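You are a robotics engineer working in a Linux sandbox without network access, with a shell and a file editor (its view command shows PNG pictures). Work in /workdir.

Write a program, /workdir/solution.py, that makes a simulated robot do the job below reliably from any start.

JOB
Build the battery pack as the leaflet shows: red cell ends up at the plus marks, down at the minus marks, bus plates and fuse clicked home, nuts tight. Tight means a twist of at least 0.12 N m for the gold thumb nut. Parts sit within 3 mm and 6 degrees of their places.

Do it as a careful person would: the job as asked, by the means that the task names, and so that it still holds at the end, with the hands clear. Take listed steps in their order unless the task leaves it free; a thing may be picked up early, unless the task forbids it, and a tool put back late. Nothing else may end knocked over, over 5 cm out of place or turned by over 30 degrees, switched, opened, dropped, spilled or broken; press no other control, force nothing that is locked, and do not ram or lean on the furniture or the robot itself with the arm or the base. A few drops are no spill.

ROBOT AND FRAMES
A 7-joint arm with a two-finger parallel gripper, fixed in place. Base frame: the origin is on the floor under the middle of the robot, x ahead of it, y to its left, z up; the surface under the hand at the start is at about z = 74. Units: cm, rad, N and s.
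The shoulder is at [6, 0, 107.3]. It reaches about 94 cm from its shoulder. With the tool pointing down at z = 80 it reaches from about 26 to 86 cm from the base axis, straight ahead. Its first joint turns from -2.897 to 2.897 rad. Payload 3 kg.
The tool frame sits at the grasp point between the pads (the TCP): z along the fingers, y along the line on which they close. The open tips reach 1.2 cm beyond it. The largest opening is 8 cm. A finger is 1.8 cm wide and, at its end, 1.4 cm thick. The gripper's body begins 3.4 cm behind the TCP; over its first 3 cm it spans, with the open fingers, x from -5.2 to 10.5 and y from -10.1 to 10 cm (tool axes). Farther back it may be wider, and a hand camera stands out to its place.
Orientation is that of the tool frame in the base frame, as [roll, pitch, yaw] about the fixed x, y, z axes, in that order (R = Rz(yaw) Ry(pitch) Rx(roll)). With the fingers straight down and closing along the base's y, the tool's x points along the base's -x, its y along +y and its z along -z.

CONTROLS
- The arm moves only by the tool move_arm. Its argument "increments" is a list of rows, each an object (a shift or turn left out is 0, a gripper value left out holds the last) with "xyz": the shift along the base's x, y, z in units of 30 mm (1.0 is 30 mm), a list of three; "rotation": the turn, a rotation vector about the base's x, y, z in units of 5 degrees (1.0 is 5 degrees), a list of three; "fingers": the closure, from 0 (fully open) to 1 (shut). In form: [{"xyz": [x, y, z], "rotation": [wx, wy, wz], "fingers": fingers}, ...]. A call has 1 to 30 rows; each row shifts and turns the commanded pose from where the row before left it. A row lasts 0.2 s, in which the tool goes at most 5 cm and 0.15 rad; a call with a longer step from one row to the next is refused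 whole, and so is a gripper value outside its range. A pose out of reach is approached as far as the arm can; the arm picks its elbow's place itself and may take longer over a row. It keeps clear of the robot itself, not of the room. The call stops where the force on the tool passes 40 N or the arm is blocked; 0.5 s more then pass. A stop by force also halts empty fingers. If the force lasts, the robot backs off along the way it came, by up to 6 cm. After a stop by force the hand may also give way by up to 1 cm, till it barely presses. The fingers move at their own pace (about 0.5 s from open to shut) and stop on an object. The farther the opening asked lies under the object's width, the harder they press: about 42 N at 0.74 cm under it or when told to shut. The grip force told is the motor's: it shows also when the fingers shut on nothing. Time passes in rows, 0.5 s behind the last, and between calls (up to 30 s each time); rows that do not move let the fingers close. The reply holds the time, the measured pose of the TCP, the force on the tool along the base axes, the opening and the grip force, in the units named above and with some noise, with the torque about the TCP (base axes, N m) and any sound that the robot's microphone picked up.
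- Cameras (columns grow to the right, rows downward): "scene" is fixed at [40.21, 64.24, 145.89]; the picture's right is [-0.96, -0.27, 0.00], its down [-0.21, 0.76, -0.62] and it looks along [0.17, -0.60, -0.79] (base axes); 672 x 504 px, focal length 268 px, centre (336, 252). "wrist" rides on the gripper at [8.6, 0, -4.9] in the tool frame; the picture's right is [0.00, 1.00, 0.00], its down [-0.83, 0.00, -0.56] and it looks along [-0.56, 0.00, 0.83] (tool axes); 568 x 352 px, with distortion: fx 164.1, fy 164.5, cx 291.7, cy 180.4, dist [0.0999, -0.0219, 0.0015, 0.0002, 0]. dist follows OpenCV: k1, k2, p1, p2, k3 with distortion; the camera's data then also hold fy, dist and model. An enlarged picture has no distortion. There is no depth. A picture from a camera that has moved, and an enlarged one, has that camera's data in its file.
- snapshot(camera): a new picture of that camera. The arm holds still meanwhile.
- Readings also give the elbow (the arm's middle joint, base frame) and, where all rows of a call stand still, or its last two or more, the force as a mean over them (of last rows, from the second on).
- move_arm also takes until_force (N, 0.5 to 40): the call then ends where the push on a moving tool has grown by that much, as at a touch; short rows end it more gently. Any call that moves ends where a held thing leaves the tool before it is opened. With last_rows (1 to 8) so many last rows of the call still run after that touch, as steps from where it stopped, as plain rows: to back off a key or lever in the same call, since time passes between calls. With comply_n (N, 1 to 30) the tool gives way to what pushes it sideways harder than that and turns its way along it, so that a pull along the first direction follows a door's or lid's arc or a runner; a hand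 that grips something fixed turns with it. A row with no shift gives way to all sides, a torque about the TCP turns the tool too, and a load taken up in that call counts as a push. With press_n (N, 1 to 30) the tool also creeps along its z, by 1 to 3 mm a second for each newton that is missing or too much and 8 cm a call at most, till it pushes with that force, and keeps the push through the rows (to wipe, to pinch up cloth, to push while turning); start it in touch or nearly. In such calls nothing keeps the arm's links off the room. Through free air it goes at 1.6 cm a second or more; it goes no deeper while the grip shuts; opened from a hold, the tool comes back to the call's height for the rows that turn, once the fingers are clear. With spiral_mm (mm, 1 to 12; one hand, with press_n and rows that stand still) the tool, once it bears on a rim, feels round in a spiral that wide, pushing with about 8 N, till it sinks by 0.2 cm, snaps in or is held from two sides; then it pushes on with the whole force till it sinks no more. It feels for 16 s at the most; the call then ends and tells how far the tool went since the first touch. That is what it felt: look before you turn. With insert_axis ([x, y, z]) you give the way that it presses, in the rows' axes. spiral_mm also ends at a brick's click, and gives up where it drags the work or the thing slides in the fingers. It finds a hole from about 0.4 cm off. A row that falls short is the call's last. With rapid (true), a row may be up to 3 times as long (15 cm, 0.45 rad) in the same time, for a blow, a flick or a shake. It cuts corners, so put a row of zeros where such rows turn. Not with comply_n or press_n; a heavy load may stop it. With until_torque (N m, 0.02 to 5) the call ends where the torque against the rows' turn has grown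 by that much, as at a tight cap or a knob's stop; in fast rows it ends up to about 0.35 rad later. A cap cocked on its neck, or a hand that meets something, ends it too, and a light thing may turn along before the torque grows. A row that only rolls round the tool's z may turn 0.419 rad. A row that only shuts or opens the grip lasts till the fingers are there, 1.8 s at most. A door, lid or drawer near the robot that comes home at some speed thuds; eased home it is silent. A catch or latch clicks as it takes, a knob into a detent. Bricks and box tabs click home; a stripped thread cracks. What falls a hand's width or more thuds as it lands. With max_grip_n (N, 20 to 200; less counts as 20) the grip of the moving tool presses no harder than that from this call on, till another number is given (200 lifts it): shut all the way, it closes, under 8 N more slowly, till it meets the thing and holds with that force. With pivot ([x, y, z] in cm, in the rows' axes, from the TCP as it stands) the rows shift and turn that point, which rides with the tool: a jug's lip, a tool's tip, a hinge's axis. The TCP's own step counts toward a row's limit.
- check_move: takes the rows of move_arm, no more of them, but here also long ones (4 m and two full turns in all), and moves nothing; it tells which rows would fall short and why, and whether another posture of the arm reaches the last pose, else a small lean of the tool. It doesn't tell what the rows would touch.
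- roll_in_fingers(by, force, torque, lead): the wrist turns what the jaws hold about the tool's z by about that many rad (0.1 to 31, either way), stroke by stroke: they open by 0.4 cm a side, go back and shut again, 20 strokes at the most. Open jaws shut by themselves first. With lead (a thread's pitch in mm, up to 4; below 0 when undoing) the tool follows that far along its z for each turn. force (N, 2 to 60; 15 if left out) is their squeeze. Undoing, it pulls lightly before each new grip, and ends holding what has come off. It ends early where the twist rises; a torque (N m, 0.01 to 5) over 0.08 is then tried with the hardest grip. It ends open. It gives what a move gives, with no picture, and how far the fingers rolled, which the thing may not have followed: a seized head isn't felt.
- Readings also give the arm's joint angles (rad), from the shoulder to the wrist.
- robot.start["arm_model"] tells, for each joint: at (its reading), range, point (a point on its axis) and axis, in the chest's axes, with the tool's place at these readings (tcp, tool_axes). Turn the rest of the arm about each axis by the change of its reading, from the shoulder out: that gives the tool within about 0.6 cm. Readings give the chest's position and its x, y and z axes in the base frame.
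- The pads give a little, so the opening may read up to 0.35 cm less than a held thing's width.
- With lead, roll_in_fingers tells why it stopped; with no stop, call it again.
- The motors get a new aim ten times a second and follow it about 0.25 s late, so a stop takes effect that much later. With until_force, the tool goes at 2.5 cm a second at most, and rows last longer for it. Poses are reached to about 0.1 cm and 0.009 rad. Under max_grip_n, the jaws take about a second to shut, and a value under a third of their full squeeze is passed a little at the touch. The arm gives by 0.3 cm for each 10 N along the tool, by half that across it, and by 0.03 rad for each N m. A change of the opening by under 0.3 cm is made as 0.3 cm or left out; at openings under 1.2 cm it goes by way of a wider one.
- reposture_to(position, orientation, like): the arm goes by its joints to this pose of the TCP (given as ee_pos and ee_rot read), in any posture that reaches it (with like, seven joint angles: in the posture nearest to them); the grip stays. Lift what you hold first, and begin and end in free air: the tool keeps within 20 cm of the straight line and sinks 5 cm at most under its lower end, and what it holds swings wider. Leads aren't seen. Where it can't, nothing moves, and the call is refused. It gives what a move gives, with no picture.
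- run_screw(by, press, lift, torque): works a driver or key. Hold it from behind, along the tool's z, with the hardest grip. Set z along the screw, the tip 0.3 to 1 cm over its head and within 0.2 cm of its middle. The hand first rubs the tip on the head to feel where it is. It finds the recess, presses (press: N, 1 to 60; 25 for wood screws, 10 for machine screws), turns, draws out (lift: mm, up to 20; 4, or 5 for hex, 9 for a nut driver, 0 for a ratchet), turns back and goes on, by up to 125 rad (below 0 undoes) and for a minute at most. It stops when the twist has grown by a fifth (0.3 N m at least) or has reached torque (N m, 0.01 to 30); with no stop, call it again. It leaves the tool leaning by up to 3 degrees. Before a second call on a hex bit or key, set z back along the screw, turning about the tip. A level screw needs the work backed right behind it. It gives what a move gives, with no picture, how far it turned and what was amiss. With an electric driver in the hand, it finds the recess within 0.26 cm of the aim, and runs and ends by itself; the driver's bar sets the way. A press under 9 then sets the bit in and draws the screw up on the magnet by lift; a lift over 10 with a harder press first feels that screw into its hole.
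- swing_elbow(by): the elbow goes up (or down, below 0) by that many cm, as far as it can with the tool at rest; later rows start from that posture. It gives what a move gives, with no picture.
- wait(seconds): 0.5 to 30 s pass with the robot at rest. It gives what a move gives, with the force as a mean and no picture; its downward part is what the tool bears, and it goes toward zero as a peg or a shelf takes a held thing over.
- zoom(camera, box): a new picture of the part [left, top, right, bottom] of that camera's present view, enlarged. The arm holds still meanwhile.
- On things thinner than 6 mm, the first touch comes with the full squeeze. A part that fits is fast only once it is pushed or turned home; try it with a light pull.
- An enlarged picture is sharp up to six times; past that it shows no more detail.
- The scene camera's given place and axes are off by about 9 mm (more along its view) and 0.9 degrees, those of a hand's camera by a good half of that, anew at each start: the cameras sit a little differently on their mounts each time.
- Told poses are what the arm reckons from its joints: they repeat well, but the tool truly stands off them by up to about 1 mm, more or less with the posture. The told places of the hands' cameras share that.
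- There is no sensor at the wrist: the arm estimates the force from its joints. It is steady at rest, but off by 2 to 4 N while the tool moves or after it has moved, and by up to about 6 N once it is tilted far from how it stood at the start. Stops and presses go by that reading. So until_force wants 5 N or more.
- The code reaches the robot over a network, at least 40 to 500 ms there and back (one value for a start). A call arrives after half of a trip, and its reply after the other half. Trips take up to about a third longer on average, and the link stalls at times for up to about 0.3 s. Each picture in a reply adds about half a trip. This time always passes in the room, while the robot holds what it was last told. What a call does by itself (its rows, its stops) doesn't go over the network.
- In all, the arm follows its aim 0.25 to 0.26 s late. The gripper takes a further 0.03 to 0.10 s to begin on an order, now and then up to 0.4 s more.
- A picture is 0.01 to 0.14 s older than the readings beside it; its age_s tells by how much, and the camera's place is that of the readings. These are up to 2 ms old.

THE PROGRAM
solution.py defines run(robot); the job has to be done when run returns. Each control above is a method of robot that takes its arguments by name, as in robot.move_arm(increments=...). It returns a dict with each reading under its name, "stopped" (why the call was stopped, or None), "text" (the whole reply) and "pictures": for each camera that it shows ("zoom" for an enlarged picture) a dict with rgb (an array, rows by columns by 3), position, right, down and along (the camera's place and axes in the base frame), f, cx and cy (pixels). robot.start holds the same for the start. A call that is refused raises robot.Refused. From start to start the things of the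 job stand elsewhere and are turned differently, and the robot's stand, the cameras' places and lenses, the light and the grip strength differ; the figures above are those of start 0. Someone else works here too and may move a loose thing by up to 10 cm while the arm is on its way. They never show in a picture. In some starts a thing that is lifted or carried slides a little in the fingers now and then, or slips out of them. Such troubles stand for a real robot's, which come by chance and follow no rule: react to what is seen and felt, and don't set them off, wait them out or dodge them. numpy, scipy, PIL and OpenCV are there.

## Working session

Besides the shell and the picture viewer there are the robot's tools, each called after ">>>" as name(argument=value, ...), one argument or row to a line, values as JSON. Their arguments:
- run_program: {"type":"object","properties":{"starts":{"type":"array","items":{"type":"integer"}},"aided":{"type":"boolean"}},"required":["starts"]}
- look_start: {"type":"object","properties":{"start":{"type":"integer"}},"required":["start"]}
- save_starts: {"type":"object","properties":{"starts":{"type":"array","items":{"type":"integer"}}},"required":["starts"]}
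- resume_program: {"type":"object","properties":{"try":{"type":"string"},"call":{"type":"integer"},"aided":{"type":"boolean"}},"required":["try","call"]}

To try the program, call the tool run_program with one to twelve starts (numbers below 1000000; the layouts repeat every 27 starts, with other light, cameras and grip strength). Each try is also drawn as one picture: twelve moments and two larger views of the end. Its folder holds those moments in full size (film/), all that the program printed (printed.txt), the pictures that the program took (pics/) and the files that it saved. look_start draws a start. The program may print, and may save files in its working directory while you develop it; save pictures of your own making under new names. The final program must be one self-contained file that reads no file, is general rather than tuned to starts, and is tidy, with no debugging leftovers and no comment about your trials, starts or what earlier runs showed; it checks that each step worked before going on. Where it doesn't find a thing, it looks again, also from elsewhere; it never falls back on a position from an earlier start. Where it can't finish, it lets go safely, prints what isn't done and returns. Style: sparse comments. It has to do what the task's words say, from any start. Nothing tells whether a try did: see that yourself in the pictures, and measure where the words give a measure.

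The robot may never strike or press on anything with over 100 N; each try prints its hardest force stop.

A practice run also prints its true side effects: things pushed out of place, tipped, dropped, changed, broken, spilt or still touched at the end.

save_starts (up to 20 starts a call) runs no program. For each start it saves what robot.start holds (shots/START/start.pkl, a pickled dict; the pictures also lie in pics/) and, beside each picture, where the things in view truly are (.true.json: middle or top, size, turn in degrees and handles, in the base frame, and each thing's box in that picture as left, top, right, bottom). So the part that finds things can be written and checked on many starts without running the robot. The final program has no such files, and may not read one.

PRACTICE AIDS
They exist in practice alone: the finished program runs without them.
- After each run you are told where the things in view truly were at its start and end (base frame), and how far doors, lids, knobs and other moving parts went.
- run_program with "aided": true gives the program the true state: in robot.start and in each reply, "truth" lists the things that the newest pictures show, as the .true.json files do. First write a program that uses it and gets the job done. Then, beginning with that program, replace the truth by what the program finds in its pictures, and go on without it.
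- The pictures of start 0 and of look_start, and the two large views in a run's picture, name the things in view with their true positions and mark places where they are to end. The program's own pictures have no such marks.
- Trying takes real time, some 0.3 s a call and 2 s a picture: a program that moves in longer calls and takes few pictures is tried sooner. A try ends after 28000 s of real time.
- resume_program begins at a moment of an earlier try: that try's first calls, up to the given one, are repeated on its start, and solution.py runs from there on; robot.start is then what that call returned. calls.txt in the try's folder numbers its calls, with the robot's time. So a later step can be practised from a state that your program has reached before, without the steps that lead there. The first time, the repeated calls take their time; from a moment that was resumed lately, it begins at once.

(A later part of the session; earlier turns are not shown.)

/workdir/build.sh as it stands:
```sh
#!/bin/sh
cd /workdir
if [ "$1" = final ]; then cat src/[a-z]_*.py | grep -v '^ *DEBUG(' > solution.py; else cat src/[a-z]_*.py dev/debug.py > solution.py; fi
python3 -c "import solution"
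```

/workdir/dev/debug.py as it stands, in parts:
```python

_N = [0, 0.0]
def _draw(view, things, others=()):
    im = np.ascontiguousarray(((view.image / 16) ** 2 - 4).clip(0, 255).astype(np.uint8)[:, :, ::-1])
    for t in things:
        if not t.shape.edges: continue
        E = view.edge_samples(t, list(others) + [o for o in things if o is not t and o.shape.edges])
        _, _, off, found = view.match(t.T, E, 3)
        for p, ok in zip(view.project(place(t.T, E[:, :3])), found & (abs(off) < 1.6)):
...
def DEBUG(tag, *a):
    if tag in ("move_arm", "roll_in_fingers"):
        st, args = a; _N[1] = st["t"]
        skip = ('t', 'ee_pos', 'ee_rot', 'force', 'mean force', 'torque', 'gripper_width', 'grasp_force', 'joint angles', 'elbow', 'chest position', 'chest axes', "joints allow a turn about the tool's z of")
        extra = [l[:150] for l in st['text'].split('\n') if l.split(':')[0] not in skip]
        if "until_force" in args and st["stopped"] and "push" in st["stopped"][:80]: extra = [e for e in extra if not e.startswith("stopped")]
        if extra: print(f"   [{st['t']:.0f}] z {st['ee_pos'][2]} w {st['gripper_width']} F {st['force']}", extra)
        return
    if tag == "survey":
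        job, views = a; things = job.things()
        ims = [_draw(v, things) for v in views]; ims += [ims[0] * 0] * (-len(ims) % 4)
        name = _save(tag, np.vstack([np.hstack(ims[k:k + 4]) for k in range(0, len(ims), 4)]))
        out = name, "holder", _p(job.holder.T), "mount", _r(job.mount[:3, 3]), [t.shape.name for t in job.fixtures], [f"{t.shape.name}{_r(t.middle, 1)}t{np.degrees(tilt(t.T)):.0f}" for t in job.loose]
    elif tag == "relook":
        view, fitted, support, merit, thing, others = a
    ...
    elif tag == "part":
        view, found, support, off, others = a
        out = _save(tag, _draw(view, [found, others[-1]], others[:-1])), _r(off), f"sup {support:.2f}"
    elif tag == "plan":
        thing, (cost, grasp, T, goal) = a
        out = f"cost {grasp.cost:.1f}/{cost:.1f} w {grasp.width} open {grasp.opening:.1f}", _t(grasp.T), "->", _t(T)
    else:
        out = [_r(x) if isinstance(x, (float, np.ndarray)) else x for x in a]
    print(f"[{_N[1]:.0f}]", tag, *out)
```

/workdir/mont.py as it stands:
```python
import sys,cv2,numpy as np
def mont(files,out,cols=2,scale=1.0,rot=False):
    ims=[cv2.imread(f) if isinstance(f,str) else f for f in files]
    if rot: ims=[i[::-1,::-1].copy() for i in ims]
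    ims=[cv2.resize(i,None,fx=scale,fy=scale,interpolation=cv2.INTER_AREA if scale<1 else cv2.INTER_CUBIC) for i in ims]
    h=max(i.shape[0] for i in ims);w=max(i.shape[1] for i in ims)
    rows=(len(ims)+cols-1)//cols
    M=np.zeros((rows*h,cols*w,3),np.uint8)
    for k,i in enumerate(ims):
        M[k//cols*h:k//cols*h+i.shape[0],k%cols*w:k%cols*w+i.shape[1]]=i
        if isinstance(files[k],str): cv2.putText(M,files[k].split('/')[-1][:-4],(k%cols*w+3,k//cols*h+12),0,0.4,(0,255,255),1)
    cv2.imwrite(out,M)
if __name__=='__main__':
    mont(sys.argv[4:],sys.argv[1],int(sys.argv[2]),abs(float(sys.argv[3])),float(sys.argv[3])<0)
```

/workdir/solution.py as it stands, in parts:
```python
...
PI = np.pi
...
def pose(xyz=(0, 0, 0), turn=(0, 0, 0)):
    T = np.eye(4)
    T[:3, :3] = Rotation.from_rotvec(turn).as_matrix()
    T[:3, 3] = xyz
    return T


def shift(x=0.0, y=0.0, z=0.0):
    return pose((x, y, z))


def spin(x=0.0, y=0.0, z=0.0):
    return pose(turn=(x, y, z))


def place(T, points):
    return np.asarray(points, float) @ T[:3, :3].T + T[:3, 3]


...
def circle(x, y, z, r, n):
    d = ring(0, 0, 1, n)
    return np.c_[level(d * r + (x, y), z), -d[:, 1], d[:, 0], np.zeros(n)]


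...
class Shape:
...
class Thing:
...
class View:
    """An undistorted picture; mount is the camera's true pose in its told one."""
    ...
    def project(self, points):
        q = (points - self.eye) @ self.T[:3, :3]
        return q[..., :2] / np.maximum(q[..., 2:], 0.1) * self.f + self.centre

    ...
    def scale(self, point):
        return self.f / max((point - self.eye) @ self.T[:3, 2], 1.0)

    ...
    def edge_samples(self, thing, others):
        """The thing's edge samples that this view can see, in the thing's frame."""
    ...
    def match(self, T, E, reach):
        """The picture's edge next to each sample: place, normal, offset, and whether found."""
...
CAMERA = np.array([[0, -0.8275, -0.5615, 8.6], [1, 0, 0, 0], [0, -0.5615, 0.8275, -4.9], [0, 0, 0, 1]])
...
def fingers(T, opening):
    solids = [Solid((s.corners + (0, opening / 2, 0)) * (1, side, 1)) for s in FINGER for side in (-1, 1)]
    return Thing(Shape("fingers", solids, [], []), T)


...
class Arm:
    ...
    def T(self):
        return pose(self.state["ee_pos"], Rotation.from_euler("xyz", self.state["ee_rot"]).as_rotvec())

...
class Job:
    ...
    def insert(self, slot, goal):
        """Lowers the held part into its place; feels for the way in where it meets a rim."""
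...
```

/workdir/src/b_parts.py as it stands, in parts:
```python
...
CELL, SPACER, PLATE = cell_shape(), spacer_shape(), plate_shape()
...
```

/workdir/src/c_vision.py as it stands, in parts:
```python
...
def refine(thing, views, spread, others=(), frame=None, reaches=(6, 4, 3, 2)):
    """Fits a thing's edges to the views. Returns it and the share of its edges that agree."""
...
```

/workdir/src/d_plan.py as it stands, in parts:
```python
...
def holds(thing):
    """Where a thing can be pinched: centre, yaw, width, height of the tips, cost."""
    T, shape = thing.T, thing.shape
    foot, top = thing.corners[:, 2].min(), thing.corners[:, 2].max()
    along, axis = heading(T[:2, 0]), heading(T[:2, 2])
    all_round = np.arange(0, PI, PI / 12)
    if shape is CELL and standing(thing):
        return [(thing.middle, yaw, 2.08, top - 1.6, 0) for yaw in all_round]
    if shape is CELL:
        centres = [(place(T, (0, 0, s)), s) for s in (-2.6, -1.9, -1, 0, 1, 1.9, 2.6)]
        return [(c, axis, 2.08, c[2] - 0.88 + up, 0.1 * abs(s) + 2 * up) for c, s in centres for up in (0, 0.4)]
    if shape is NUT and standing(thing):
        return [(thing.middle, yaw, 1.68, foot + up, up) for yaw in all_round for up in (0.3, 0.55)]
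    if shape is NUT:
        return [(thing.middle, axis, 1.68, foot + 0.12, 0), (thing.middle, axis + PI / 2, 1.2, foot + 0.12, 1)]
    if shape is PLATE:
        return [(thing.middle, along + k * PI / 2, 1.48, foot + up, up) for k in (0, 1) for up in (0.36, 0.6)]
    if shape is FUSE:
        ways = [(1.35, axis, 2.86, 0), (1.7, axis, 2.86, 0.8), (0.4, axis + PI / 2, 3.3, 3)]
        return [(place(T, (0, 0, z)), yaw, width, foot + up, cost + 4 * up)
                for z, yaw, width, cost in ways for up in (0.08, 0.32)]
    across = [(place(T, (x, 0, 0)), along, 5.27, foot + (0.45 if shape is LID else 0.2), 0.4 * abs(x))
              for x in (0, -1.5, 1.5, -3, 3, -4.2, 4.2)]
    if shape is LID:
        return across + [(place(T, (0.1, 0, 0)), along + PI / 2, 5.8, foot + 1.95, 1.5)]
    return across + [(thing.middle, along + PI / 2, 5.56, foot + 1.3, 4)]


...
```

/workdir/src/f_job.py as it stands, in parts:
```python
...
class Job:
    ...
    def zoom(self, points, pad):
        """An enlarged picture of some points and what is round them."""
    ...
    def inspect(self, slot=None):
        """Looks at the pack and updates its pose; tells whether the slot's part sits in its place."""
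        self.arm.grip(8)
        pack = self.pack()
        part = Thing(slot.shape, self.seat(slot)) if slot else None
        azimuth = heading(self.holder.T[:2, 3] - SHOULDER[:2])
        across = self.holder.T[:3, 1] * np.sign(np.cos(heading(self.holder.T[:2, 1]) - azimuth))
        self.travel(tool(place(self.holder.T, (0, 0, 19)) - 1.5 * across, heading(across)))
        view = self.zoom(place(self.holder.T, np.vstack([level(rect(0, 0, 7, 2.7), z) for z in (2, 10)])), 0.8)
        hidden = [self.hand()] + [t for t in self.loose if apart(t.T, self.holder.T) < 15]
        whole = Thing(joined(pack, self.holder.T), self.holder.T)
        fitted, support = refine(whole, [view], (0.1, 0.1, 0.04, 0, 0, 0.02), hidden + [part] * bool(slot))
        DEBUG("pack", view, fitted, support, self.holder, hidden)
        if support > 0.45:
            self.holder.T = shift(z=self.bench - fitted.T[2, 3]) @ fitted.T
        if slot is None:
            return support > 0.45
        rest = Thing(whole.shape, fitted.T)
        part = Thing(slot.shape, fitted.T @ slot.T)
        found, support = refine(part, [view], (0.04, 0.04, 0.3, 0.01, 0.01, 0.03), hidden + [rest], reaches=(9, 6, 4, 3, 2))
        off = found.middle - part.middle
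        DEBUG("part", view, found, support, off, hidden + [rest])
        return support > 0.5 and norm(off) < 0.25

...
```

View /tmp/m.png

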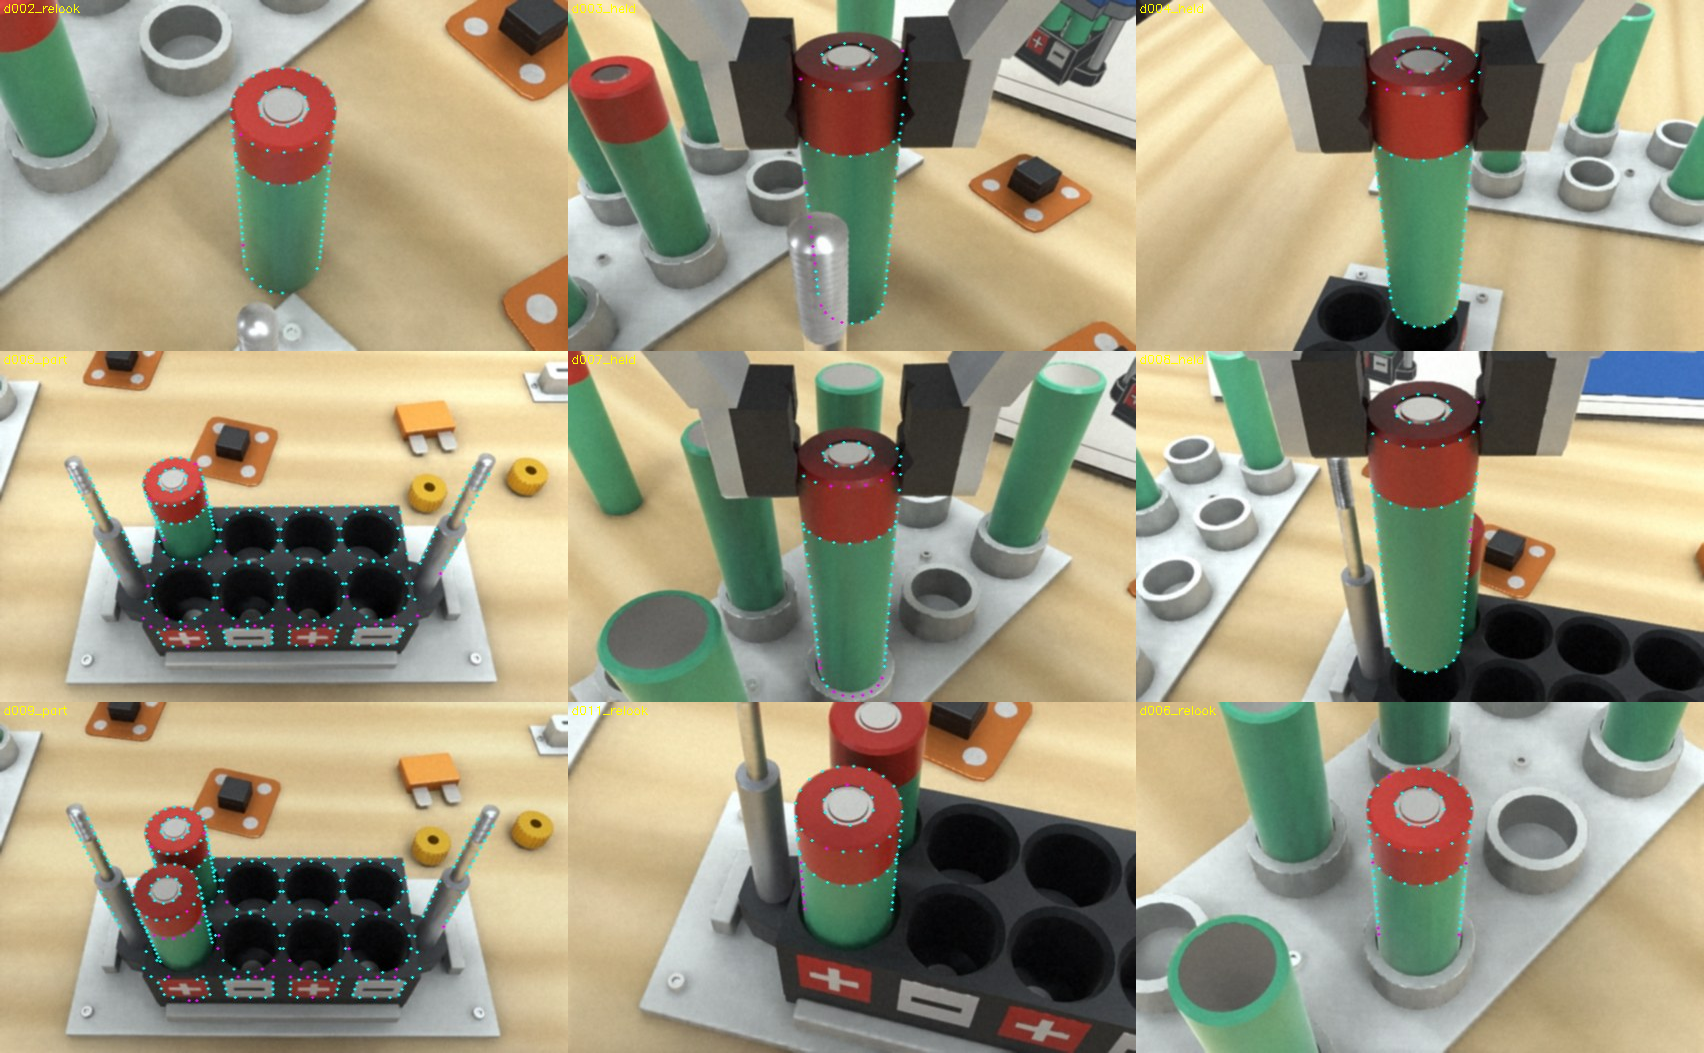

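```bash
cd /workdir; python3 - <<'E'
import re
p='src/f_job.py'; s=open(p).read()
s=s.replace("""        found, support = refine(part, [view], (0.04, 0.04, 0.3, 0.01, 0.01, 0.03), hidden + [rest], reaches=(9, 6, 4, 3, 2))
""","""        play = (0.1, 0.1, 0, 0.03, 0.03, 0) if slot.shape is CELL else (0.04, 0.04, 0.3, 0.01, 0.01, 0.03)
        found, support = refine(part, [view], play, hidden + [rest], reaches=(9, 6, 4, 3, 2))
""")
open(p,'w').write(s)
p='src/d_plan.py'; s=open(p).read()
s=s.replace("""        return [(thing.middle, yaw, 2.08, top - 1.6, 0) for yaw in all_round]
""","""        return [(thing.middle, yaw, 2.08, top - depth, cost) for yaw in all_round for depth, cost in ((2.5, 0), (1.6, 0.6))]
""")
open(p,'w').write(s)
p='dev/debug.py'; s=open(p).read()
s=s.replace("_N = [0, 0.0]\n","""_N = [0, 0.0]
import builtins as _b
def _log(*a):
    with open("log.txt", "a") as f: _b.print(*a, file=f)
def print(*a):
    _b.print(f"[{_N[1]:.0f}]", *a); _log("!!!", *a)
""")
s=s.replace("""if extra: print(f""","""if extra: _log(f""").replace("""    print(f"[{_N[1]:.0f}]", tag, *out)""","""    _log(f"[{_N[1]:.0f}]", tag, *out)""")
s=s.replace('''if "until_force" in args and st["stopped"] and "push" in st["stopped"][:80]: extra = [e for e in extra if not e.startswith("stopped")]''','''extra = ["touch" if "changed by as much as was asked" in e else e for e in extra]''')
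open(p,'w').write(s)
E
./build.sh
```

```text
(no output)
```

>>> run_program(
  starts=[1],
)

```text
start 1: the program ran to its end; ended at 982 s after 519 calls; force stops 7, the hardest at 47 N; side effects: none; picture: runs/013_start1/film.png
truly, at the start (base frame, cm): lithium cell middle [49.0, 35.4, 77.5], turned -12.0 degrees; lithium cell middle [58.3, 23.7, 77.9], turned 90.0 degrees; lithium cell middle [58.3, 28.5, 77.9], turned 90.0 degrees; lithium cell middle [53.5, 23.7, 77.9], turned 90.0 degrees; lithium cell middle [58.3, 39.8, 77.5], turned 49.0 degrees; lithium cell middle [60.4, 17.0, 77.5], turned 157.0 degrees; lithium cell middle [63.1, 28.5, 77.9], turned 90.0 degrees; lithium cell middle [67.9, 23.7, 77.9], turned 90.0 degrees; grey cell spacer middle [40.3, -3.5, 75.0], turned 19.0 degrees; blue pack lid middle [67.1, -18.7, 75.7], turned -169.0 degrees; copper bus plate middle [71.9, 16.8, 74.6], turned -99.0 degrees; copper bus plate middle [64.9, 9.6, 74.6], turned -106.0 degrees; gold thumb nut middle [61.5, -0.5, 74.6], turned -31.0 degrees; gold thumb nut middle [62.6, -5.9, 74.6], turned -175.0 degrees; orange fuse middle [66.1, -1.3, 74.4], turned 99.0 degrees; cell holder middle [56.0, 7.0, 79.4], turned -90.0 degrees
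truly, at the end (base frame, cm): lithium cell middle [57.3, 5.8, 78.4], turned -28.0 degrees; lithium cell middle [54.8, 10.8, 78.4], turned 61.0 degrees; lithium cell middle [39.0, 19.2, 75.1], turned -145.0 degrees; lithium cell middle [57.4, 8.3, 78.4], turned 121.0 degrees; lithium cell middle [54.8, 5.8, 78.4], turned -11.0 degrees; lithium cell middle [57.3, 10.8, 78.4], turned -154.0 degrees; lithium cell middle [53.4, -10.7, 77.5], turned 119.0 degrees; lithium cell middle [54.8, 8.3, 78.4], turned 89.0 degrees; grey cell spacer middle [40.3, -3.5, 75.0], turned 19.0 degrees; blue pack lid middle [67.1, -18.7, 75.7], turned -169.0 degrees; copper bus plate middle [71.9, 16.8, 74.6], turned -99.0 degrees; copper bus plate middle [64.9, 9.6, 74.6], turned -106.0 degrees; gold thumb nut middle [61.5, -0.5, 74.6], turned -31.0 degrees; gold thumb nut middle [62.6, -5.9, 74.6], turned -175.0 degrees; orange fuse middle [66.1, -1.3, 74.4], turned 99.0 degrees; cell holder middle [56.1, 7.1, 79.4], turned -90.0 degrees
[332] red-down cell at (-1.25, -1.25): red-down cell at (-1.25, -1.25) does not sit right
[450] red-down cell at (-1.25, -1.25): the arm was stopped
[540] red-down cell at (-1.25, -1.25): the arm was stopped
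[624] red-down cell at (-1.25, -1.25): the arm was stopped
[706] red-down cell at (-1.25, -1.25): the part left the fingers
[783] red-down cell at (-1.25, -1.25): the arm was stopped
[867] red-down cell at (-1.25, -1.25): the arm was stopped
[968] red-down cell at (-1.25, -1.25): the arm was stopped
[982] Not done: red-down cell at (-1.25, -1.25); red-down cell at (3.75, 1.25); red-down cell at (3.75, -1.25); spacer; bus plate 1; bus plate 2; lid; nut 1; nut 2; fuse
```

```bash
cd /workdir; cut -c1-330 runs/013_start1/log.txt | sed -n 1,125p | grep -v survey
```

```text
   [42] z 85.71 w 0.0 F [0.8, 1.9, -0.4] ['touch']
[42] touch 0.02
[104] relook d002 cell [60.28, 17.09, 77.58] yaw 0.0 tilt 0.0 d [-0.0, 0.03, 0.01] sup 0.98 col 0.83
[104] plan cost 0.3/1.2 w 2.08 open 3.4 [60.3, 17.1, 79.9] turn 28 lean -10 -> [57.2, 10.8, 80.8] turn 108 lean -10
[115] held d003 d [-0.08, -0.13, 0.08] [-4.1, 0.2, -24.9] sup 0.74
[121] held d004 d [0.11, 0.11, -0.05] [0.2, 0.1, 0.0] sup 0.88
   [132] z 81.0 w 2.07 F [0.7, 1.2, -0.1] ['touch']
[132] in 0.08
[142] pack d [-0.07, -0.03, -0.01] 0.25 sup 0.91
[142] part d005 [0.12, -0.01, 0.0] sup 0.95
[148] relook d006 cell [58.27, 23.84, 77.86] yaw 0.0 tilt 0.0 d [0.07, 0.06, -0.12] sup 0.92 col 0.70
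[148] plan cost 0.6/1.3 w 2.08 open 3.4 [58.3, 23.8, 81.0] turn 20 lean -0 -> [54.6, 10.9, 81.5] turn 3 lean -0
[158] held d007 d [0.18, 0.01, -0.19] [0.8, -0.1, -0.0] sup 0.93
[163] held d008 d [0.1, 0.01, 0.01] [-0.2, -0.1, 0.0] sup 0.97
   [169] z 81.55 w 2.05 F [0.2, 2.6, 0.6] ['touch']
[169] in 0.15
[177] pack d [0.01, 0.04, 0.01] -0.42 sup 0.91
[177] part d009 [0.07, 0.11, 0.0] sup 0.87
[184] relook d010 cell [48.95, 35.46, 77.59] yaw 0.0 tilt 0.0 d [0.01, 0.01, 0.01] sup 0.92 col 0.90
[184] plan cost 0.0/0.1 w 2.08 open 3.4 [49.0, 35.5, 79.8] turn 35 lean -0 -> [57.2, 5.9, 80.6] turn 53 lean -0
[194] held d011 d [0.07, 0.03, 0.03] [-0.3, 0.0, -0.0] sup 0.97
[201] held d012 d [0.08, 0.04, -0.02] [-0.0, -0.5, -0.0] sup 0.91
   [207] z 80.71 w 2.07 F [0.6, 1.5, 1.8] ['touch']
[207] in 0.12
[216] pack d [-0.01, 0.03, 0.04] 0.17 sup 0.93
[216] part d013 [0.12, 0.03, 0.0] sup 0.93
[222] relook d014 cell [58.17, 39.83, 77.64] yaw 0.0 tilt 0.0 d [-0.0, -0.03, 0.05] sup 0.84 col 0.87
[222] plan cost 0.0/3.3 w 2.08 open 3.4 [58.2, 39.8, 79.9] turn 23 lean -0 -> [54.7, 5.9, 82.5] turn -7 lean -0
[232] held d015 d [-0.05, 0.02, 0.02] [0.6, -0.5, -0.0] sup 0.98
[239] held d016 d [0.1, 0.02, -0.02] [-0.2, 0.1, -0.0] sup 0.94
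[244] in 1.88
[250] pack d [0.01, 0.02, 0.04] 0.04 sup 0.93
[250] part d017 [0.09, -0.07, 0.0] sup 0.93
[257] relook d018 cell [53.27, 23.57, 78.31] yaw 0.0 tilt 180.0 d [-0.13, -0.2, 0.33] sup 0.76 col 0.80
[257] plan cost 0.0/0.7 w 2.08 open 3.4 [53.3, 23.6, 80.5] turn 34 lean -0 -> [57.2, 8.4, 80.6] turn 81 lean -0
[267] held d019 d [-0.33, 0.02, 0.32] [0.1, 0.4, 0.0] sup 0.84
[272] held d020 d [0.03, -0.04, 0.02] [0.3, -0.5, 0.1] sup 0.63
   [282] z 81.05 w 2.05 F [0.7, 0.7, 0.1] ['touch']
[282] in 0.05
[292] pack d [-0.02, -0.02, 0.06] -0.0 sup 0.91
[292] part d021 [0.04, 0.07, 0.0] sup 0.80
[298] relook d022 cell [67.83, 23.82, 77.95] yaw 0.0 tilt 180.0 d [0.02, 0.05, 0.03] sup 0.79 col 0.80
[298] plan cost 0.6/4.2 w 2.08 open 3.4 [67.8, 23.8, 81.1] turn 24 lean -0 -> [54.7, 8.4, 83.4] turn 35 lean -0
[309] held d023 d [0.05, 0.06, -0.05] [0.3, 0.5, -0.0] sup 0.87
[314] held d024 d [0.19, -0.04, -0.08] [-0.2, -2.3, -0.0] sup 0.78
[323] in 1.83
[332] pack d [-0.01, -0.01, 0.05] -0.01 sup 0.91
[332] part d025 [-0.39, -0.06, 0.0] sup 0.79
!!! red-down cell at (-1.25, -1.25): red-down cell at (-1.25, -1.25) does not sit right
[388] relook d027 cell [58.23, 28.64, 77.91] yaw 0.0 tilt 180.0 d [0.02, 0.06, -0.07] sup 0.80 col 0.80
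[388] plan cost 0.6/4.2 w 2.08 open 3.4 [58.2, 28.6, 81.0] turn 16 lean -0 -> [54.7, 8.4, 83.4] turn 35 lean -0
[399] held d028 d [0.09, 0.03, -0.06] [0.4, 0.1, -0.0] sup 0.88
[404] held d029 d [0.34, 0.05, 0.31] [-2.0, 3.4, -0.2] sup 0.55
[408] held d030 d [0.21, 0.02, -0.1] [2.3, -5.5, -0.0] sup 0.53
   [418] z 85.45 w 2.07 F [0.6, 0.6, 5.1] ['stops so far: 1, the hardest at 41 N', 'stopped in row 3: the force on the tool passed its limit at 41 N (the readings are from after the stop); the commanded pose is now the measured one']
[418] blocked 3.76
   [435] z 85.45 w 2.07 F [-1.6, 1.1, 5.5] ['the tool went since the first touch: [0.28, 0.0, -0.01]', 'stops so far: 1, the hardest at 41 N']
   [436] z 85.44 w 2.07 F [0.9, 0.9, 2.2] ['stops so far: 1, the hardest at 41 N', 'touch']
   [437] z 85.44 w 2.07 F [1.4, 1.7, 3.9] ['stops so far: 1, the hardest at 41 N']
   [440] z 85.98 w 2.07 F [0.0, 2.4, -1.8] ['stops so far: 1, the hardest at 41 N']
[440] held d031 d [0.04, -0.02, 0.78] [-0.5, 2.5, -0.2] sup 0.52
   [444] z 86.96 w 2.07 F [0.3, 0.2, -1.3] ['stops so far: 1, the hardest at 41 N']
[444] held d032 d [-0.39, -0.02, -1.82] [2.7, -26.9, -0.9] sup 0.50
   [448] z 85.31 w 2.07 F [0.3, -0.2, 11.4] ['stops so far: 1, the hardest at 41 N']
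   [450] z 85.29 w 2.07 F [1.1, 2.2, 2.0] ['stops so far: 2, the hardest at 43 N', 'stopped in row 4: the force on the tool passed its limit at 43 N (the readings are from after the stop); the commanded pose is now the measured one']
!!! red-down cell at (-1.25, -1.25): the arm was stopped
   [452] z 91.24 w 2.07 F [0.7, 1.3, -3.5] ['stops so far: 2, the hardest at 43 N']
   [458] z 80.87 w 2.07 F [1.6, -0.1, -1.3] ['stops so far: 2, the hardest at 43 N']
   [461] z 77.45 w 2.07 F [-0.3, -0.3, -1.8] ['stops so far: 2, the hardest at 43 N', 'touch']
   [462] z 77.45 w 2.77 F [-0.4, 0.0, -0.8] ['stops so far: 2, the hardest at 43 N']
   [465] z 89.92 w 2.77 F [2.5, -1.1, -3.6] ['stops so far: 2, the hardest at 43 N']
   [466] z 89.92 w 7.99 F [2.6, -1.1, -3.6] ['stops so far: 2, the hardest at 43 N']
   [473] z 97.06 w 7.99 F [0.9, 1.2, -0.8] ['stops so far: 2, the hardest at 43 N']
   [476] z 97.02 w 7.99 F [1.2, 0.4, -0.5] ['stops so far: 2, the hardest at 43 N']
   [479] z 96.99 w 7.99 F [-0.4, 0.0, -1.7] ['stops so far: 2, the hardest at 43 N']
   [482] z 97.11 w 7.99 F [0.2, 0.9, -0.7] ['stops so far: 2, the hardest at 43 N']
   [485] z 96.93 w 7.99 F [0.9, 3.1, -0.8] ['stops so far: 2, the hardest at 43 N']
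   [488] z 97.07 w 7.99 F [0.6, 1.0, 0.3] ['stops so far: 2, the hardest at 43 N']
   [491] z 97.05 w 7.99 F [1.4, 1.7, -0.8] ['stops so far: 2, the hardest at 43 N']
   [495] z 96.93 w 7.99 F [0.1, 0.2, -0.9] ['stops so far: 2, the hardest at 43 N']
   [498] z 97.08 w 7.99 F [0.5, -1.2, -1.0] ['stops so far: 2, the hardest at 43 N']
   [501] z 96.98 w 7.99 F [0.3, 1.6, -0.3] ['stops so far: 2, the hardest at 43 N']
   [504] z 97.07 w 7.99 F [0.6, -0.2, -2.1] ['stops so far: 2, the hardest at 43 N']
   [507] z 97.02 w 7.99 F [-1.3, 0.0, -1.1] ['stops so far: 2, the hardest at 43 N']
   [519] z 97.02 w 7.99 F [-1.4, 0.1, -1.1] ['stops so far: 2, the hardest at 43 N']
   [523] z 89.83 w 7.99 F [-1.3, 0.4, -0.1] ['stops so far: 2, the hardest at 43 N']
[523] relook d034 cell [63.02, 28.62, 77.95] yaw -6.1 tilt 180.0 d [-0.01, 0.0, 0.02] sup 0.80 col 0.80
[523] plan cost 0.6/4.2 w 2.08 open 3.4 [63.0, 28.6, 81.1] turn 33 lean -0 -> [54.7, 8.4, 83.4] turn 26 lean -0
   [526] z 89.85 w 3.42 F [-1.3, 0.2, 0.0] ['stops so far: 2, the hardest at 43 N']
   [528] z 83.6 w 3.42 F [1.0, 2.1, -0.7] ['stops so far: 2, the hardest at 43 N']
   [530] z 81.16 w 3.42 F [0.2, -0.1, -1.5] ['stops so far: 2, the hardest at 43 N']
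   [532] z 81.17 w 2.03 F [0.0, 0.0, -1.3] ['stops so far: 2, the hardest at 43 N']
   [534] z 83.36 w 2.03 F [0.0, 1.5, -2.1] ['stops so far: 2, the hardest at 43 N']
[534] held d035 d [-0.0, 0.04, 0.01] [-0.1, 0.8, -0.0] sup 0.94
   [540] z 88.05 w 2.05 F [1.3, 2.3, -2.1] ['stops so far: 3, the hardest at 46 N', 'stopped in row 22: the force on the tool passed its limit at 46 N (the readings are from after the stop); the commanded pose is now the measured one']
!!! red-down cell at (-1.25, -1.25): the arm was stopped
   [542] z 92.85 w 2.05 F [-0.4, 1.1, -2.2] ['stops so far: 3, the hardest at 46 N']
   [546] z 82.23 w 2.05 F [1.4, 2.5, -1.3] ['stops so far: 3, the hardest at 46 N']
   [549] z 80.01 w 2.05 F [0.1, 0.3, 0.1] ['stops so far: 3, the hardest at 46 N', 'touch']
   [550] z 80.01 w 2.75 F [0.5, 0.5, -0.3] ['stops so far: 3, the hardest at 46 N']
   [552] z 89.95 w 2.75 F [-0.8, 1.1, -2.2] ['stops so far: 3, the hardest at 46 N']
   [554] z 89.95 w 7.96 F [-0.8, 1.1, -2.2] ['stops so far: 3, the hardest at 46 N']
   [557] z 97.03 w 7.96 F [-0.1, 1.6, -2.3] ['stops so far: 3, the hardest at 46 N']
   [560] z 97.07 w 7.96 F [0.8, 1.0, -1.3] ['stops so far: 3, the hardest at 46 N']
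   [564] z 97.0 w 7.96 F [0.3, 1.4, -1.4] ['stops so far: 3, the hardest at 46 N']
   [567] z 97.0 w 7.96 F [1.0, -1.8, -2.7] ['stops so far: 3, the hardest at 46 N']
   [570] z 97.06 w 7.96 F [0.0, 1.0, -0.3] ['stops so far: 3, the hardest at 46 N']
   [573] z 96.98 w 7.96 F [1.3, 0.0, -1.1] ['stops so far: 3, the hardest at 46 N']
   [576] z 97.02 w 7.96 F [1.0, 1.5, -1.6] ['stops so far: 3, the hardest at 46 N']
   [579] z 97.04 w 7.96 F [1.4, -0.2, -0.8] ['stops so far: 3, the hardest at 46 N']
   [582] z 97.0 w 7.96 F [-0.3, 0.2, 0.3] ['stops so far: 3, the hardest at 46 N']
   [585] z 97.01 w 7.96 F [0.5, 0.4, -0.8] ['stops so far: 3, the hardest at 46 N']
   [588] z 97.05 w 7.96 F [0.5, 0.4, -1.1] ['stops so far: 3, the hardest at 46 N']
   [592] z 97.05 w 7.96 F [-0.1, -0.8, -0.5] ['stops so far: 3, the hardest at 46 N']
   [602] z 97.05 w 7.96 F [-0.3, -0.6, -0.6] ['stops so far: 3, the hardest at 46 N']
   [608] z 89.4 w 7.96 F [0.5, 0.6, -0.8] ['stops so far: 3, the hardest at 46 N']
[608] relook d037 cell [49.69, -14.85, 77.62] yaw 0.0 tilt 180.0 d [-0.02, 0.08, 0.09] sup 0.87 col 0.93
[608] plan cost 0.6/4.2 w 2.08 open 3.4 [49.7, -14.9, 80.7] turn 34 lean -0 -> [54.7, 8.4, 83.4] turn 35 lean -0
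   [611] z 89.43 w 3.38 F [0.2, 0.8, -0.5] ['stops so far: 3, the hardest at 46 N']
   [613] z 83.26 w 3.38 F [0.5, 3.1, -0.7] ['stops so far: 3, the hardest at 46 N']
   [615] z 80.79 w 3.38 F [1.6, 0.8, 0.0] ['stops so far: 3, the hardest at 46 N']
```

```bash
cd /workdir/runs/013_start1; python3 ../../mont.py /tmp/m.png 3 1 d003* d018* d019* d020* d021* d024* d025* d029* d030*
```

```text
(no output)
```

View /tmp/m.png

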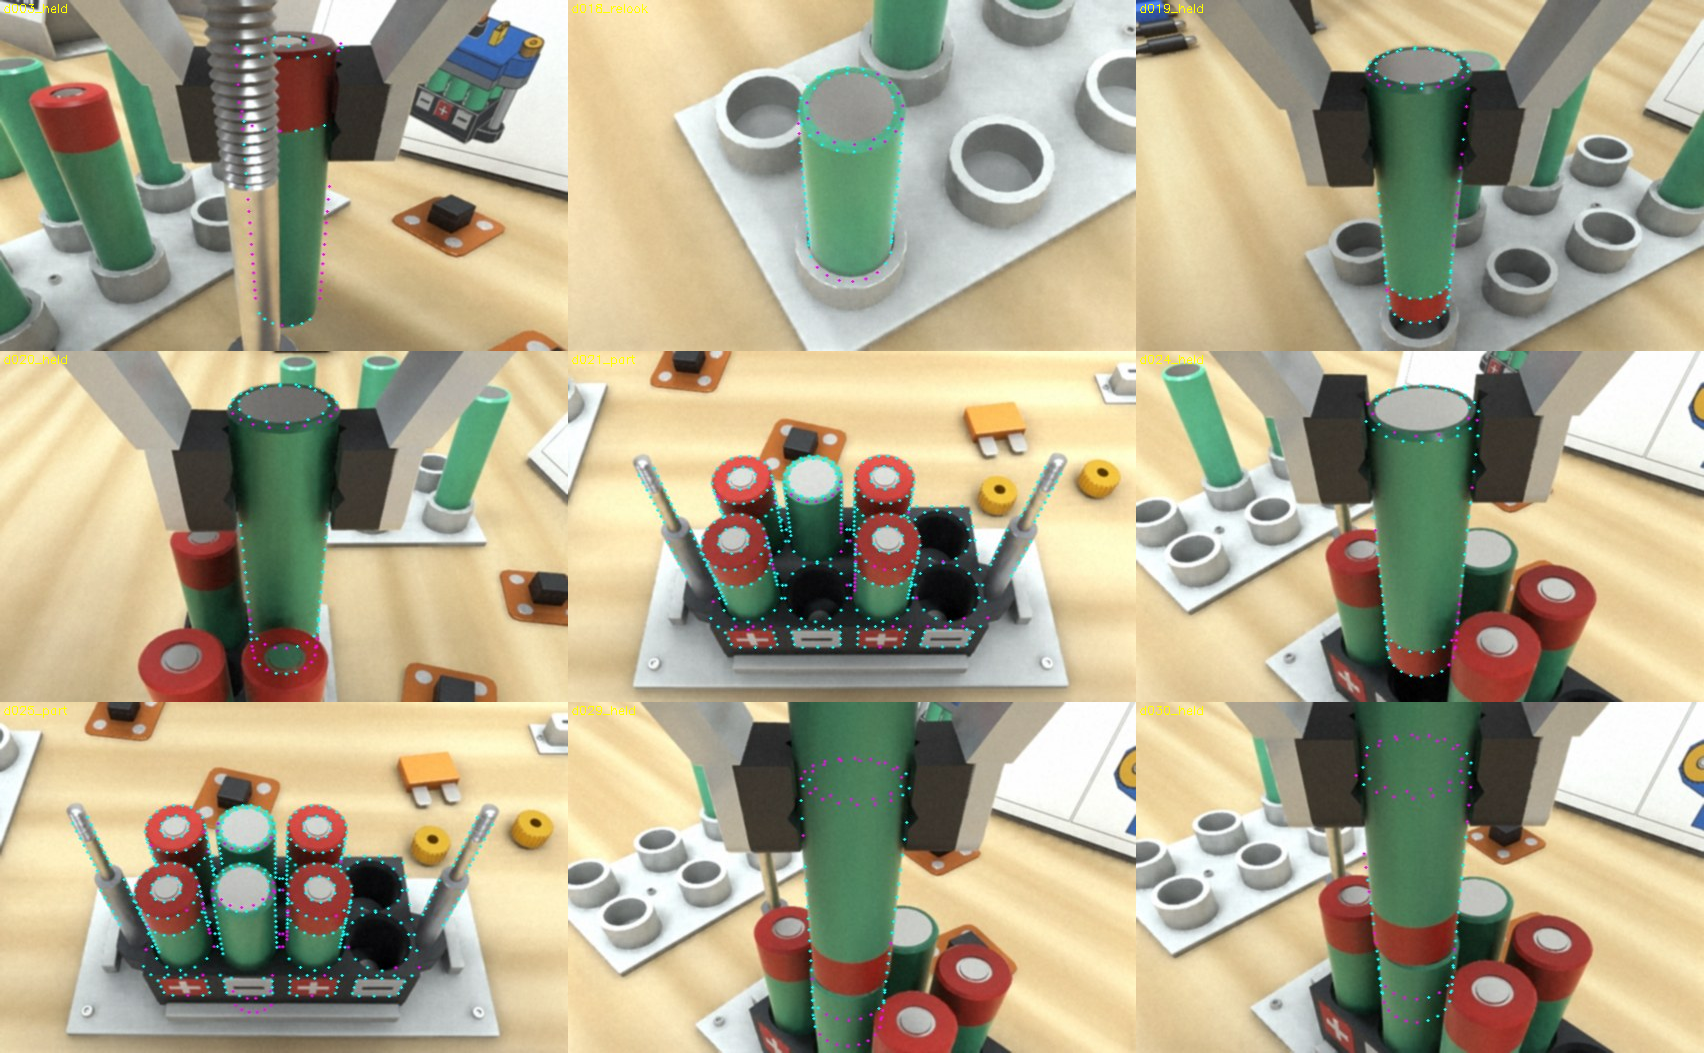

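```bash
cd /workdir; ls runs/013_start1/pics | head -8; ls runs/013_start1/pics | wc -l; cat runs/013_start1/pics/$(ls runs/013_start1/pics | grep json | sed -n 25p); echo; head -c 1500 runs/013_start1/calls.txt; cat dev/t_hand.py; head -c 900 shots/1/pics/000_scene.true.json
```

```text
000_scene.json
000_scene.png
000_wrist.json
000_wrist.png
003_zoom.json
003_zoom.png
006_zoom.json
006_zoom.png
294
{"position": [51.53, 17.22, 94.77], "right": [-0.705, 0.7092, -0.0046], "down": [0.5859, 0.586, 0.5596], "along": [0.3996, 0.3919, -0.8287], "f": 773.9, "cx": 291.7, "cy": 212.2, "age_s": 0.043}
1 0.8 s move_arm
2 4.5 s move_arm
3 4.8 s zoom
4 9.1 s move_arm
5 9.3 s zoom
6 12.0 s move_arm
7 12.2 s zoom
8 16.5 s move_arm
9 16.7 s zoom
10 23.4 s move_arm
11 23.6 s zoom
12 27.9 s move_arm
13 28.1 s zoom
14 30.0 s move_arm
15 34.2 s move_arm
16 38.1 s move_arm
17 42.4 s move_arm
18 44.1 s move_arm
19 45.5 s move_arm
20 50.0 s move_arm
21 50.3 s zoom
22 53.2 s move_arm
23 53.5 s zoom
24 56.4 s move_arm
25 56.7 s zoom
26 59.6 s move_arm
27 59.8 s zoom
28 62.5 s move_arm
29 62.8 s zoom
30 65.7 s move_arm
31 66.0 s zoom
32 68.9 s move_arm
33 69.1 s zoom
34 72.1 s move_arm
35 72.3 s zoom
36 74.8 s move_arm
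37 75.1 s zoom
38 78.0 s move_arm
39 78.3 s zoom
40 81.2 s move_arm
41 81.4 s zoom
42 84.4 s move_arm
43 84.6 s zoom
44 98.6 s check_move
45 98.9 s check_move
46 99.8 s move_arm
47 103.8 s move_arm
48 104.1 s zoom
49 104.9 s check_move
50 105.1 s check_move
51 106.2 s move_arm
52 109.2 s move_arm
53 111.8 s move_arm
54 112.9 s move_arm
55 114.9 s move_arm
56 115.2 s zoom
57 120.6 s move_arm
58 120.9 s zoom
59 122.7 s move_arm
60 123.6 s move_arm
61 124.6 s move_arm
62 125.5 s move_arm
63 126.5 s move_arm
64 127.4 s move_arm
65 131.6 s move_arm
66 132.8 s move_arm
67 134.8 s move_arm
68 136.1 s move_arm
69 141.7 s move_arm
70 142.0 s zoom
71 142.7 s check_move
72 142.9 s check_move
73 143.9 s move_arm
74 147.8 s move_arm
75 148.0 s zoom
76 148.7 s check_move
77 149.0 s check_move
78 150.6 s move_arm
79 152.7 s move_arm
80 154.8 s move_arm
81 156.0 s move_arm
82 157.9 s move_from t_det import *
mount=pose([0.094,-0.381,0.8925],[-0.0044,0.0039,0.0045])
ims=[]
for run,n,w in (('009',133,0),('009',103,1.66),('009',16,5.2),('009',80,5.26)):
    pic=load(f'/workdir/runs/{run}_start1/pics/{n:03d}_zoom.png'); v=View(pic,np.array([.18,.3,5.2]),mount)
    T=v.told@inv(CAMERA); f=fingers(T,w); im=pic['rgb'][:,:,::-1].copy()
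    for s in f.shape.solids:
        c=v.project(place(T,s.corners))
        for k in range(4):
            for a,b in ((k,(k+1)%4),(k+4,(k+1)%4+4),(k,k+4)): cv2.line(im,tuple(c[a].astype(int)),tuple(c[b].astype(int)),(0,0,255))
    ims.append(im)
print(len(FINGER_SKIN),len(BODY_SKIN))
mont(ims,'/workdir/pics/m.png',2,rot=True)
{"time_s": 0.0, "things": [{"name": "lithium cell", "centre": [49.0, 35.4, 77.5], "size": [2.1, 2.1, 7.0], "yaw": -12.0, "tilt": 0, "foot_top_z": [74.0, 81.0], "box": [266, 358, 282, 387]}, {"name": "lithium cell", "centre": [58.3, 23.7, 77.9], "size": [2.1, 2.1, 7.0], "yaw": 90.0, "tilt": 0, "foot_top_z": [74.4, 81.4], "box": [277, 296, 290, 319]}, {"name": "lithium cell", "centre": [58.3, 28.5, 77.9], "size": [2.1, 2.1, 7.0], "yaw": 90.0, "tilt": 180, "foot_top_z": [74.4, 81.4], "box": [261, 309, 275, 333]}, {"name": "lithium cell", "centre": [53.5, 23.7, 77.9], "size": [2.1, 2.1, 7.0], "yaw": 90.0, "tilt": 180, "foot_top_z": [74.4, 81.4], "box": [293, 306, 305, 330]}, {"name": "lithium cell", "centre": [58.3, 39.8, 77.5], "size": [2.1, 2.1, 7.0], "yaw": 49.0, "tilt": 0, "foot_top_z": [74.0, 81.0], "box": [214, 348, 234, 376]}, {"name": "lithium cell", "centre": [60.4, 17.0, 77.5], "si
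```

```bash
cd /workdir; cat dev/t_det.py | head -24; cat > dev/t_cell.py <<'E'
import sys; sys.path.insert(0,'/workdir')
from solution import *
import json
from PIL import Image
def load(p):
    d=json.load(open(p[:-4]+'.json')); d['rgb']=np.array(Image.open(p).convert('RGB')); return d
run='/workdir/runs/013_start1'
calls=[l.split() for l in open(run+'/calls.txt')]
def pic_at(t):
    z=[c for c in calls if c[3]=='zoom']
    c=min(z,key=lambda c:abs(float(c[1])-t-0.2)); return load(f'{run}/pics/{int(c[0]):03d}_zoom.png')
mount=pose([0.12,-0.36,0.86],[-0.0044,0.0039,0.0045])
for t,up,dz in ((158,1,81.0-77.9),(163,1,3.1),(194,1,2.3),(201,1,2.3),(232,1,2.4),(239,1,2.4),(267,0,2.6),(309,0,3.2),(314,0,3.2),(399,0,3.1),(534,0,3.2)):
    v=View(pic_at(t),np.array([.18,.3,5.2]),mount); T=v.told@inv(CAMERA)
    th=Thing(CELL,T@shift(z=dz)@spin(x=PI if up else 0)); hand=fingers(T,2.05)
    th,s=refine(th,[v],(0.1,0.03,0.1,0.01,0.05,0),[hand],T,(20,14,9,6,4,3,2))
    L=inv(T)@th.T
    out=[]
    sc=v.scale(th.middle)
    parts={'top':circle(0,0,3.42,1.04,30),'btn':circle(0,0,3.5,.49,20),'band':circle(0,0,2.2,1.05,30),'bot':circle(0,0,-3.48,1.0,30),'disc':circle(0,0,-3.5,.85,30)}
    for k,E in list(parts.items())+[('fl',None)]:
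        sh=Shape('c',CELL.solids,[E] if E is not None else [],[],[] if E is not None else [CELL.rods[0]])
        EE=v.edge_samples(Thing(sh,th.T),[hand])
        if len(EE)<4: continue
        uv,n,off,f=v.match(th.T,EE,3)
        outw=np.sign(((v.project(place(th.T,EE[:,:3]*(1.05,1.05,1)))-v.project(place(th.T,EE[:,:3])))*n).sum(1))
        out.append(f"{k} {np.median((off*outw)[f]):+.1f}±{np.std((off*outw)[f]):.1f}({f.sum()})")
    print(t,up,np.round(L[:3,3]-(0,0,dz),2),f"s{s:.2f} px/cm {sc:.0f}",*out)
E
cd dev; python3 t_cell.py
```

```text
import sys,glob,json,time,pickle; sys.path[:0]=['/workdir','/workdir/dev']
from solution import *
from vis0 import load
from mont import mont
def truth(s):
    th={}
    for c in ('scene','wrist'):
        for t in json.load(open(f'/workdir/shots/{s}/pics/000_{c}.true.json'))['things']: th[(t['name'],tuple(t['centre']))]=t
    return list(th.values())
def draw(pic,v,things,s=1):
    im=cv2.resize(pic['rgb'][:,:,::-1],None,fx=s,fy=s,interpolation=cv2.INTER_CUBIC)
    for t in things:
        E=v.edge_samples(t,[o for o in things if o is not t])
        for p in v.project(place(t.T,E[:,:3])): cv2.circle(im,tuple(np.int32(((p+.5)*s-.5)*16)),12,(255,0,255),-1,cv2.LINE_AA,4)
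    return im
PAL=np.array([(120,170,200),(0,200,0),(0,0,255),(255,0,0),(0,120,255),(0,255,255),(200,200,200),(100,100,100),(0,0,0),(255,0,255)],np.uint8)
if __name__=='__main__':
  for s in map(int,sys.argv[1:]):
    pics=[load(f) for f in sorted(glob.glob(f'/workdir/runs/010_start{s}/pics/*zoom.png'))]
    wood=wood_colour(pics[0]['rgb']); t0=time.time()
    v=View(pics[0],wood,np.eye(4))
    h=find_holder(v,74) or find_holder(View(pics[2],wood,np.eye(4)),74)
    if not h: print(s,'no holder'); continue
    V=[View(p,wood,np.eye(4)) for p in pics[7:]+[pics[2],pics[5]]]Traceback (most recent call last):
  File "/workdir/dev/t_cell.py", line 14, in <module>
    v=View(pic_at(t),np.array([.18,.3,5.2]),mount); T=v.told@inv(CAMERA)
           ~~~~~~^^^
  File "/workdir/dev/t_cell.py", line 11, in pic_at
    c=min(z,key=lambda c:abs(float(c[1])-t-0.2)); return load(f'{run}/pics/{int(c[0]):03d}_zoom.png')
                                                         ~~~~^^^^^^^^^^^^^^^^^^^^^^^^^^^^^^^^^^^^^^^^
  File "/workdir/dev/t_cell.py", line 6, in load
    d=json.load(open(p[:-4]+'.json')); d['rgb']=np.array(Image.open(p).convert('RGB')); return d
                ~~~~^^^^^^^^^^^^^^^^
FileNotFoundError: [Errno 2] No such file or directory: '/workdir/runs/013_start1/pics/083_zoom.json'
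```

```bash
cd /workdir/dev; python3 - <<'E'
s=open('t_cell.py').read()
s=s.replace("c=min(z,key=lambda c:abs(float(c[1])-t-0.2)); return load(f'{run}/pics/{int(c[0]):03d}_zoom.png')","import glob; k=int(np.argmin([abs(float(c[1])-t-0.2) for c in z])); return load(sorted(glob.glob(run+'/pics/*zoom.png'))[k])")
open('t_cell.py','w').write(s)
E
python3 t_cell.py
```

```text
[0] 158 1 [ 0.17  0.   -0.12] s0.88 px/cm 41 top +0.5±0.9(12) btn -0.1±0.9(20) band -0.6±0.5(12) bot +0.2±0.7(12) fl +0.1±0.6(30)
[0] 163 1 [ 0.24  0.01 -0.15] s0.92 px/cm 40 top +0.0±1.1(16) btn -0.3±0.7(19) band -1.5±0.3(12) bot -0.2±0.5(12) fl +0.5±0.4(30)
[0] 194 1 [ 0.08  0.03 -0.13] s0.95 px/cm 38 top +0.2±0.4(17) btn -0.6±1.0(20) band -0.5±0.8(12) bot +0.1±0.3(12) fl +0.1±0.5(27)
[0] 201 1 [ 0.17  0.05 -0.17] s0.91 px/cm 38 top +0.2±1.0(16) btn -0.2±0.3(20) band -1.2±0.6(12) bot -0.1±0.5(12) fl +0.5±0.6(27)
[0] 232 1 [-0.04  0.01 -0.18] s0.91 px/cm 38 top +0.4±0.7(16) btn +0.0±0.8(20) band -0.5±0.7(13) bot -0.0±0.4(12) fl +0.0±0.5(27)
[0] 239 1 [ 0.04  0.02 -0.21] s0.95 px/cm 38 top +0.3±1.0(18) btn -0.3±0.4(20) band -1.1±0.4(13) bot -0.1±0.4(12) fl +0.5±0.5(28)
[0] 267 0 [-0.3   0.03 -0.05] s0.81 px/cm 36 top -0.1±0.7(16) band +0.2±0.5(16) bot -1.3±1.2(26) disc +0.2±0.2(30) fl +0.9±1.4(25)
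[0] 309 0 [ 0.06  0.02 -0.16] s0.86 px/cm 41 top +0.1±0.6(16) band +0.0±0.5(16) bot -1.0±1.2(25) disc -0.1±0.2(30) fl +0.3±0.6(27)
[0] 314 0 [ 0.05  0.03 -0.16] s0.75 px/cm 40 top +0.0±1.1(16) band -0.1±0.9(16) bot -0.8±1.1(25) disc -0.1±0.2(30) fl +1.2±0.8(27)
[0] 399 0 [ 0.05  0.01 -0.03] s0.93 px/cm 41 top -0.2±0.5(16) band +0.2±0.5(16) bot +0.0±0.8(24) disc -0.0±1.0(30) fl +0.7±1.1(27)
[0] 534 0 [-0.01  0.03 -0.03] s0.93 px/cm 41 top -0.1±0.4(16) band +0.1±0.5(16) bot -0.4±0.8(26) disc +0.0±0.9(30) fl +0.2±0.7(27)
```

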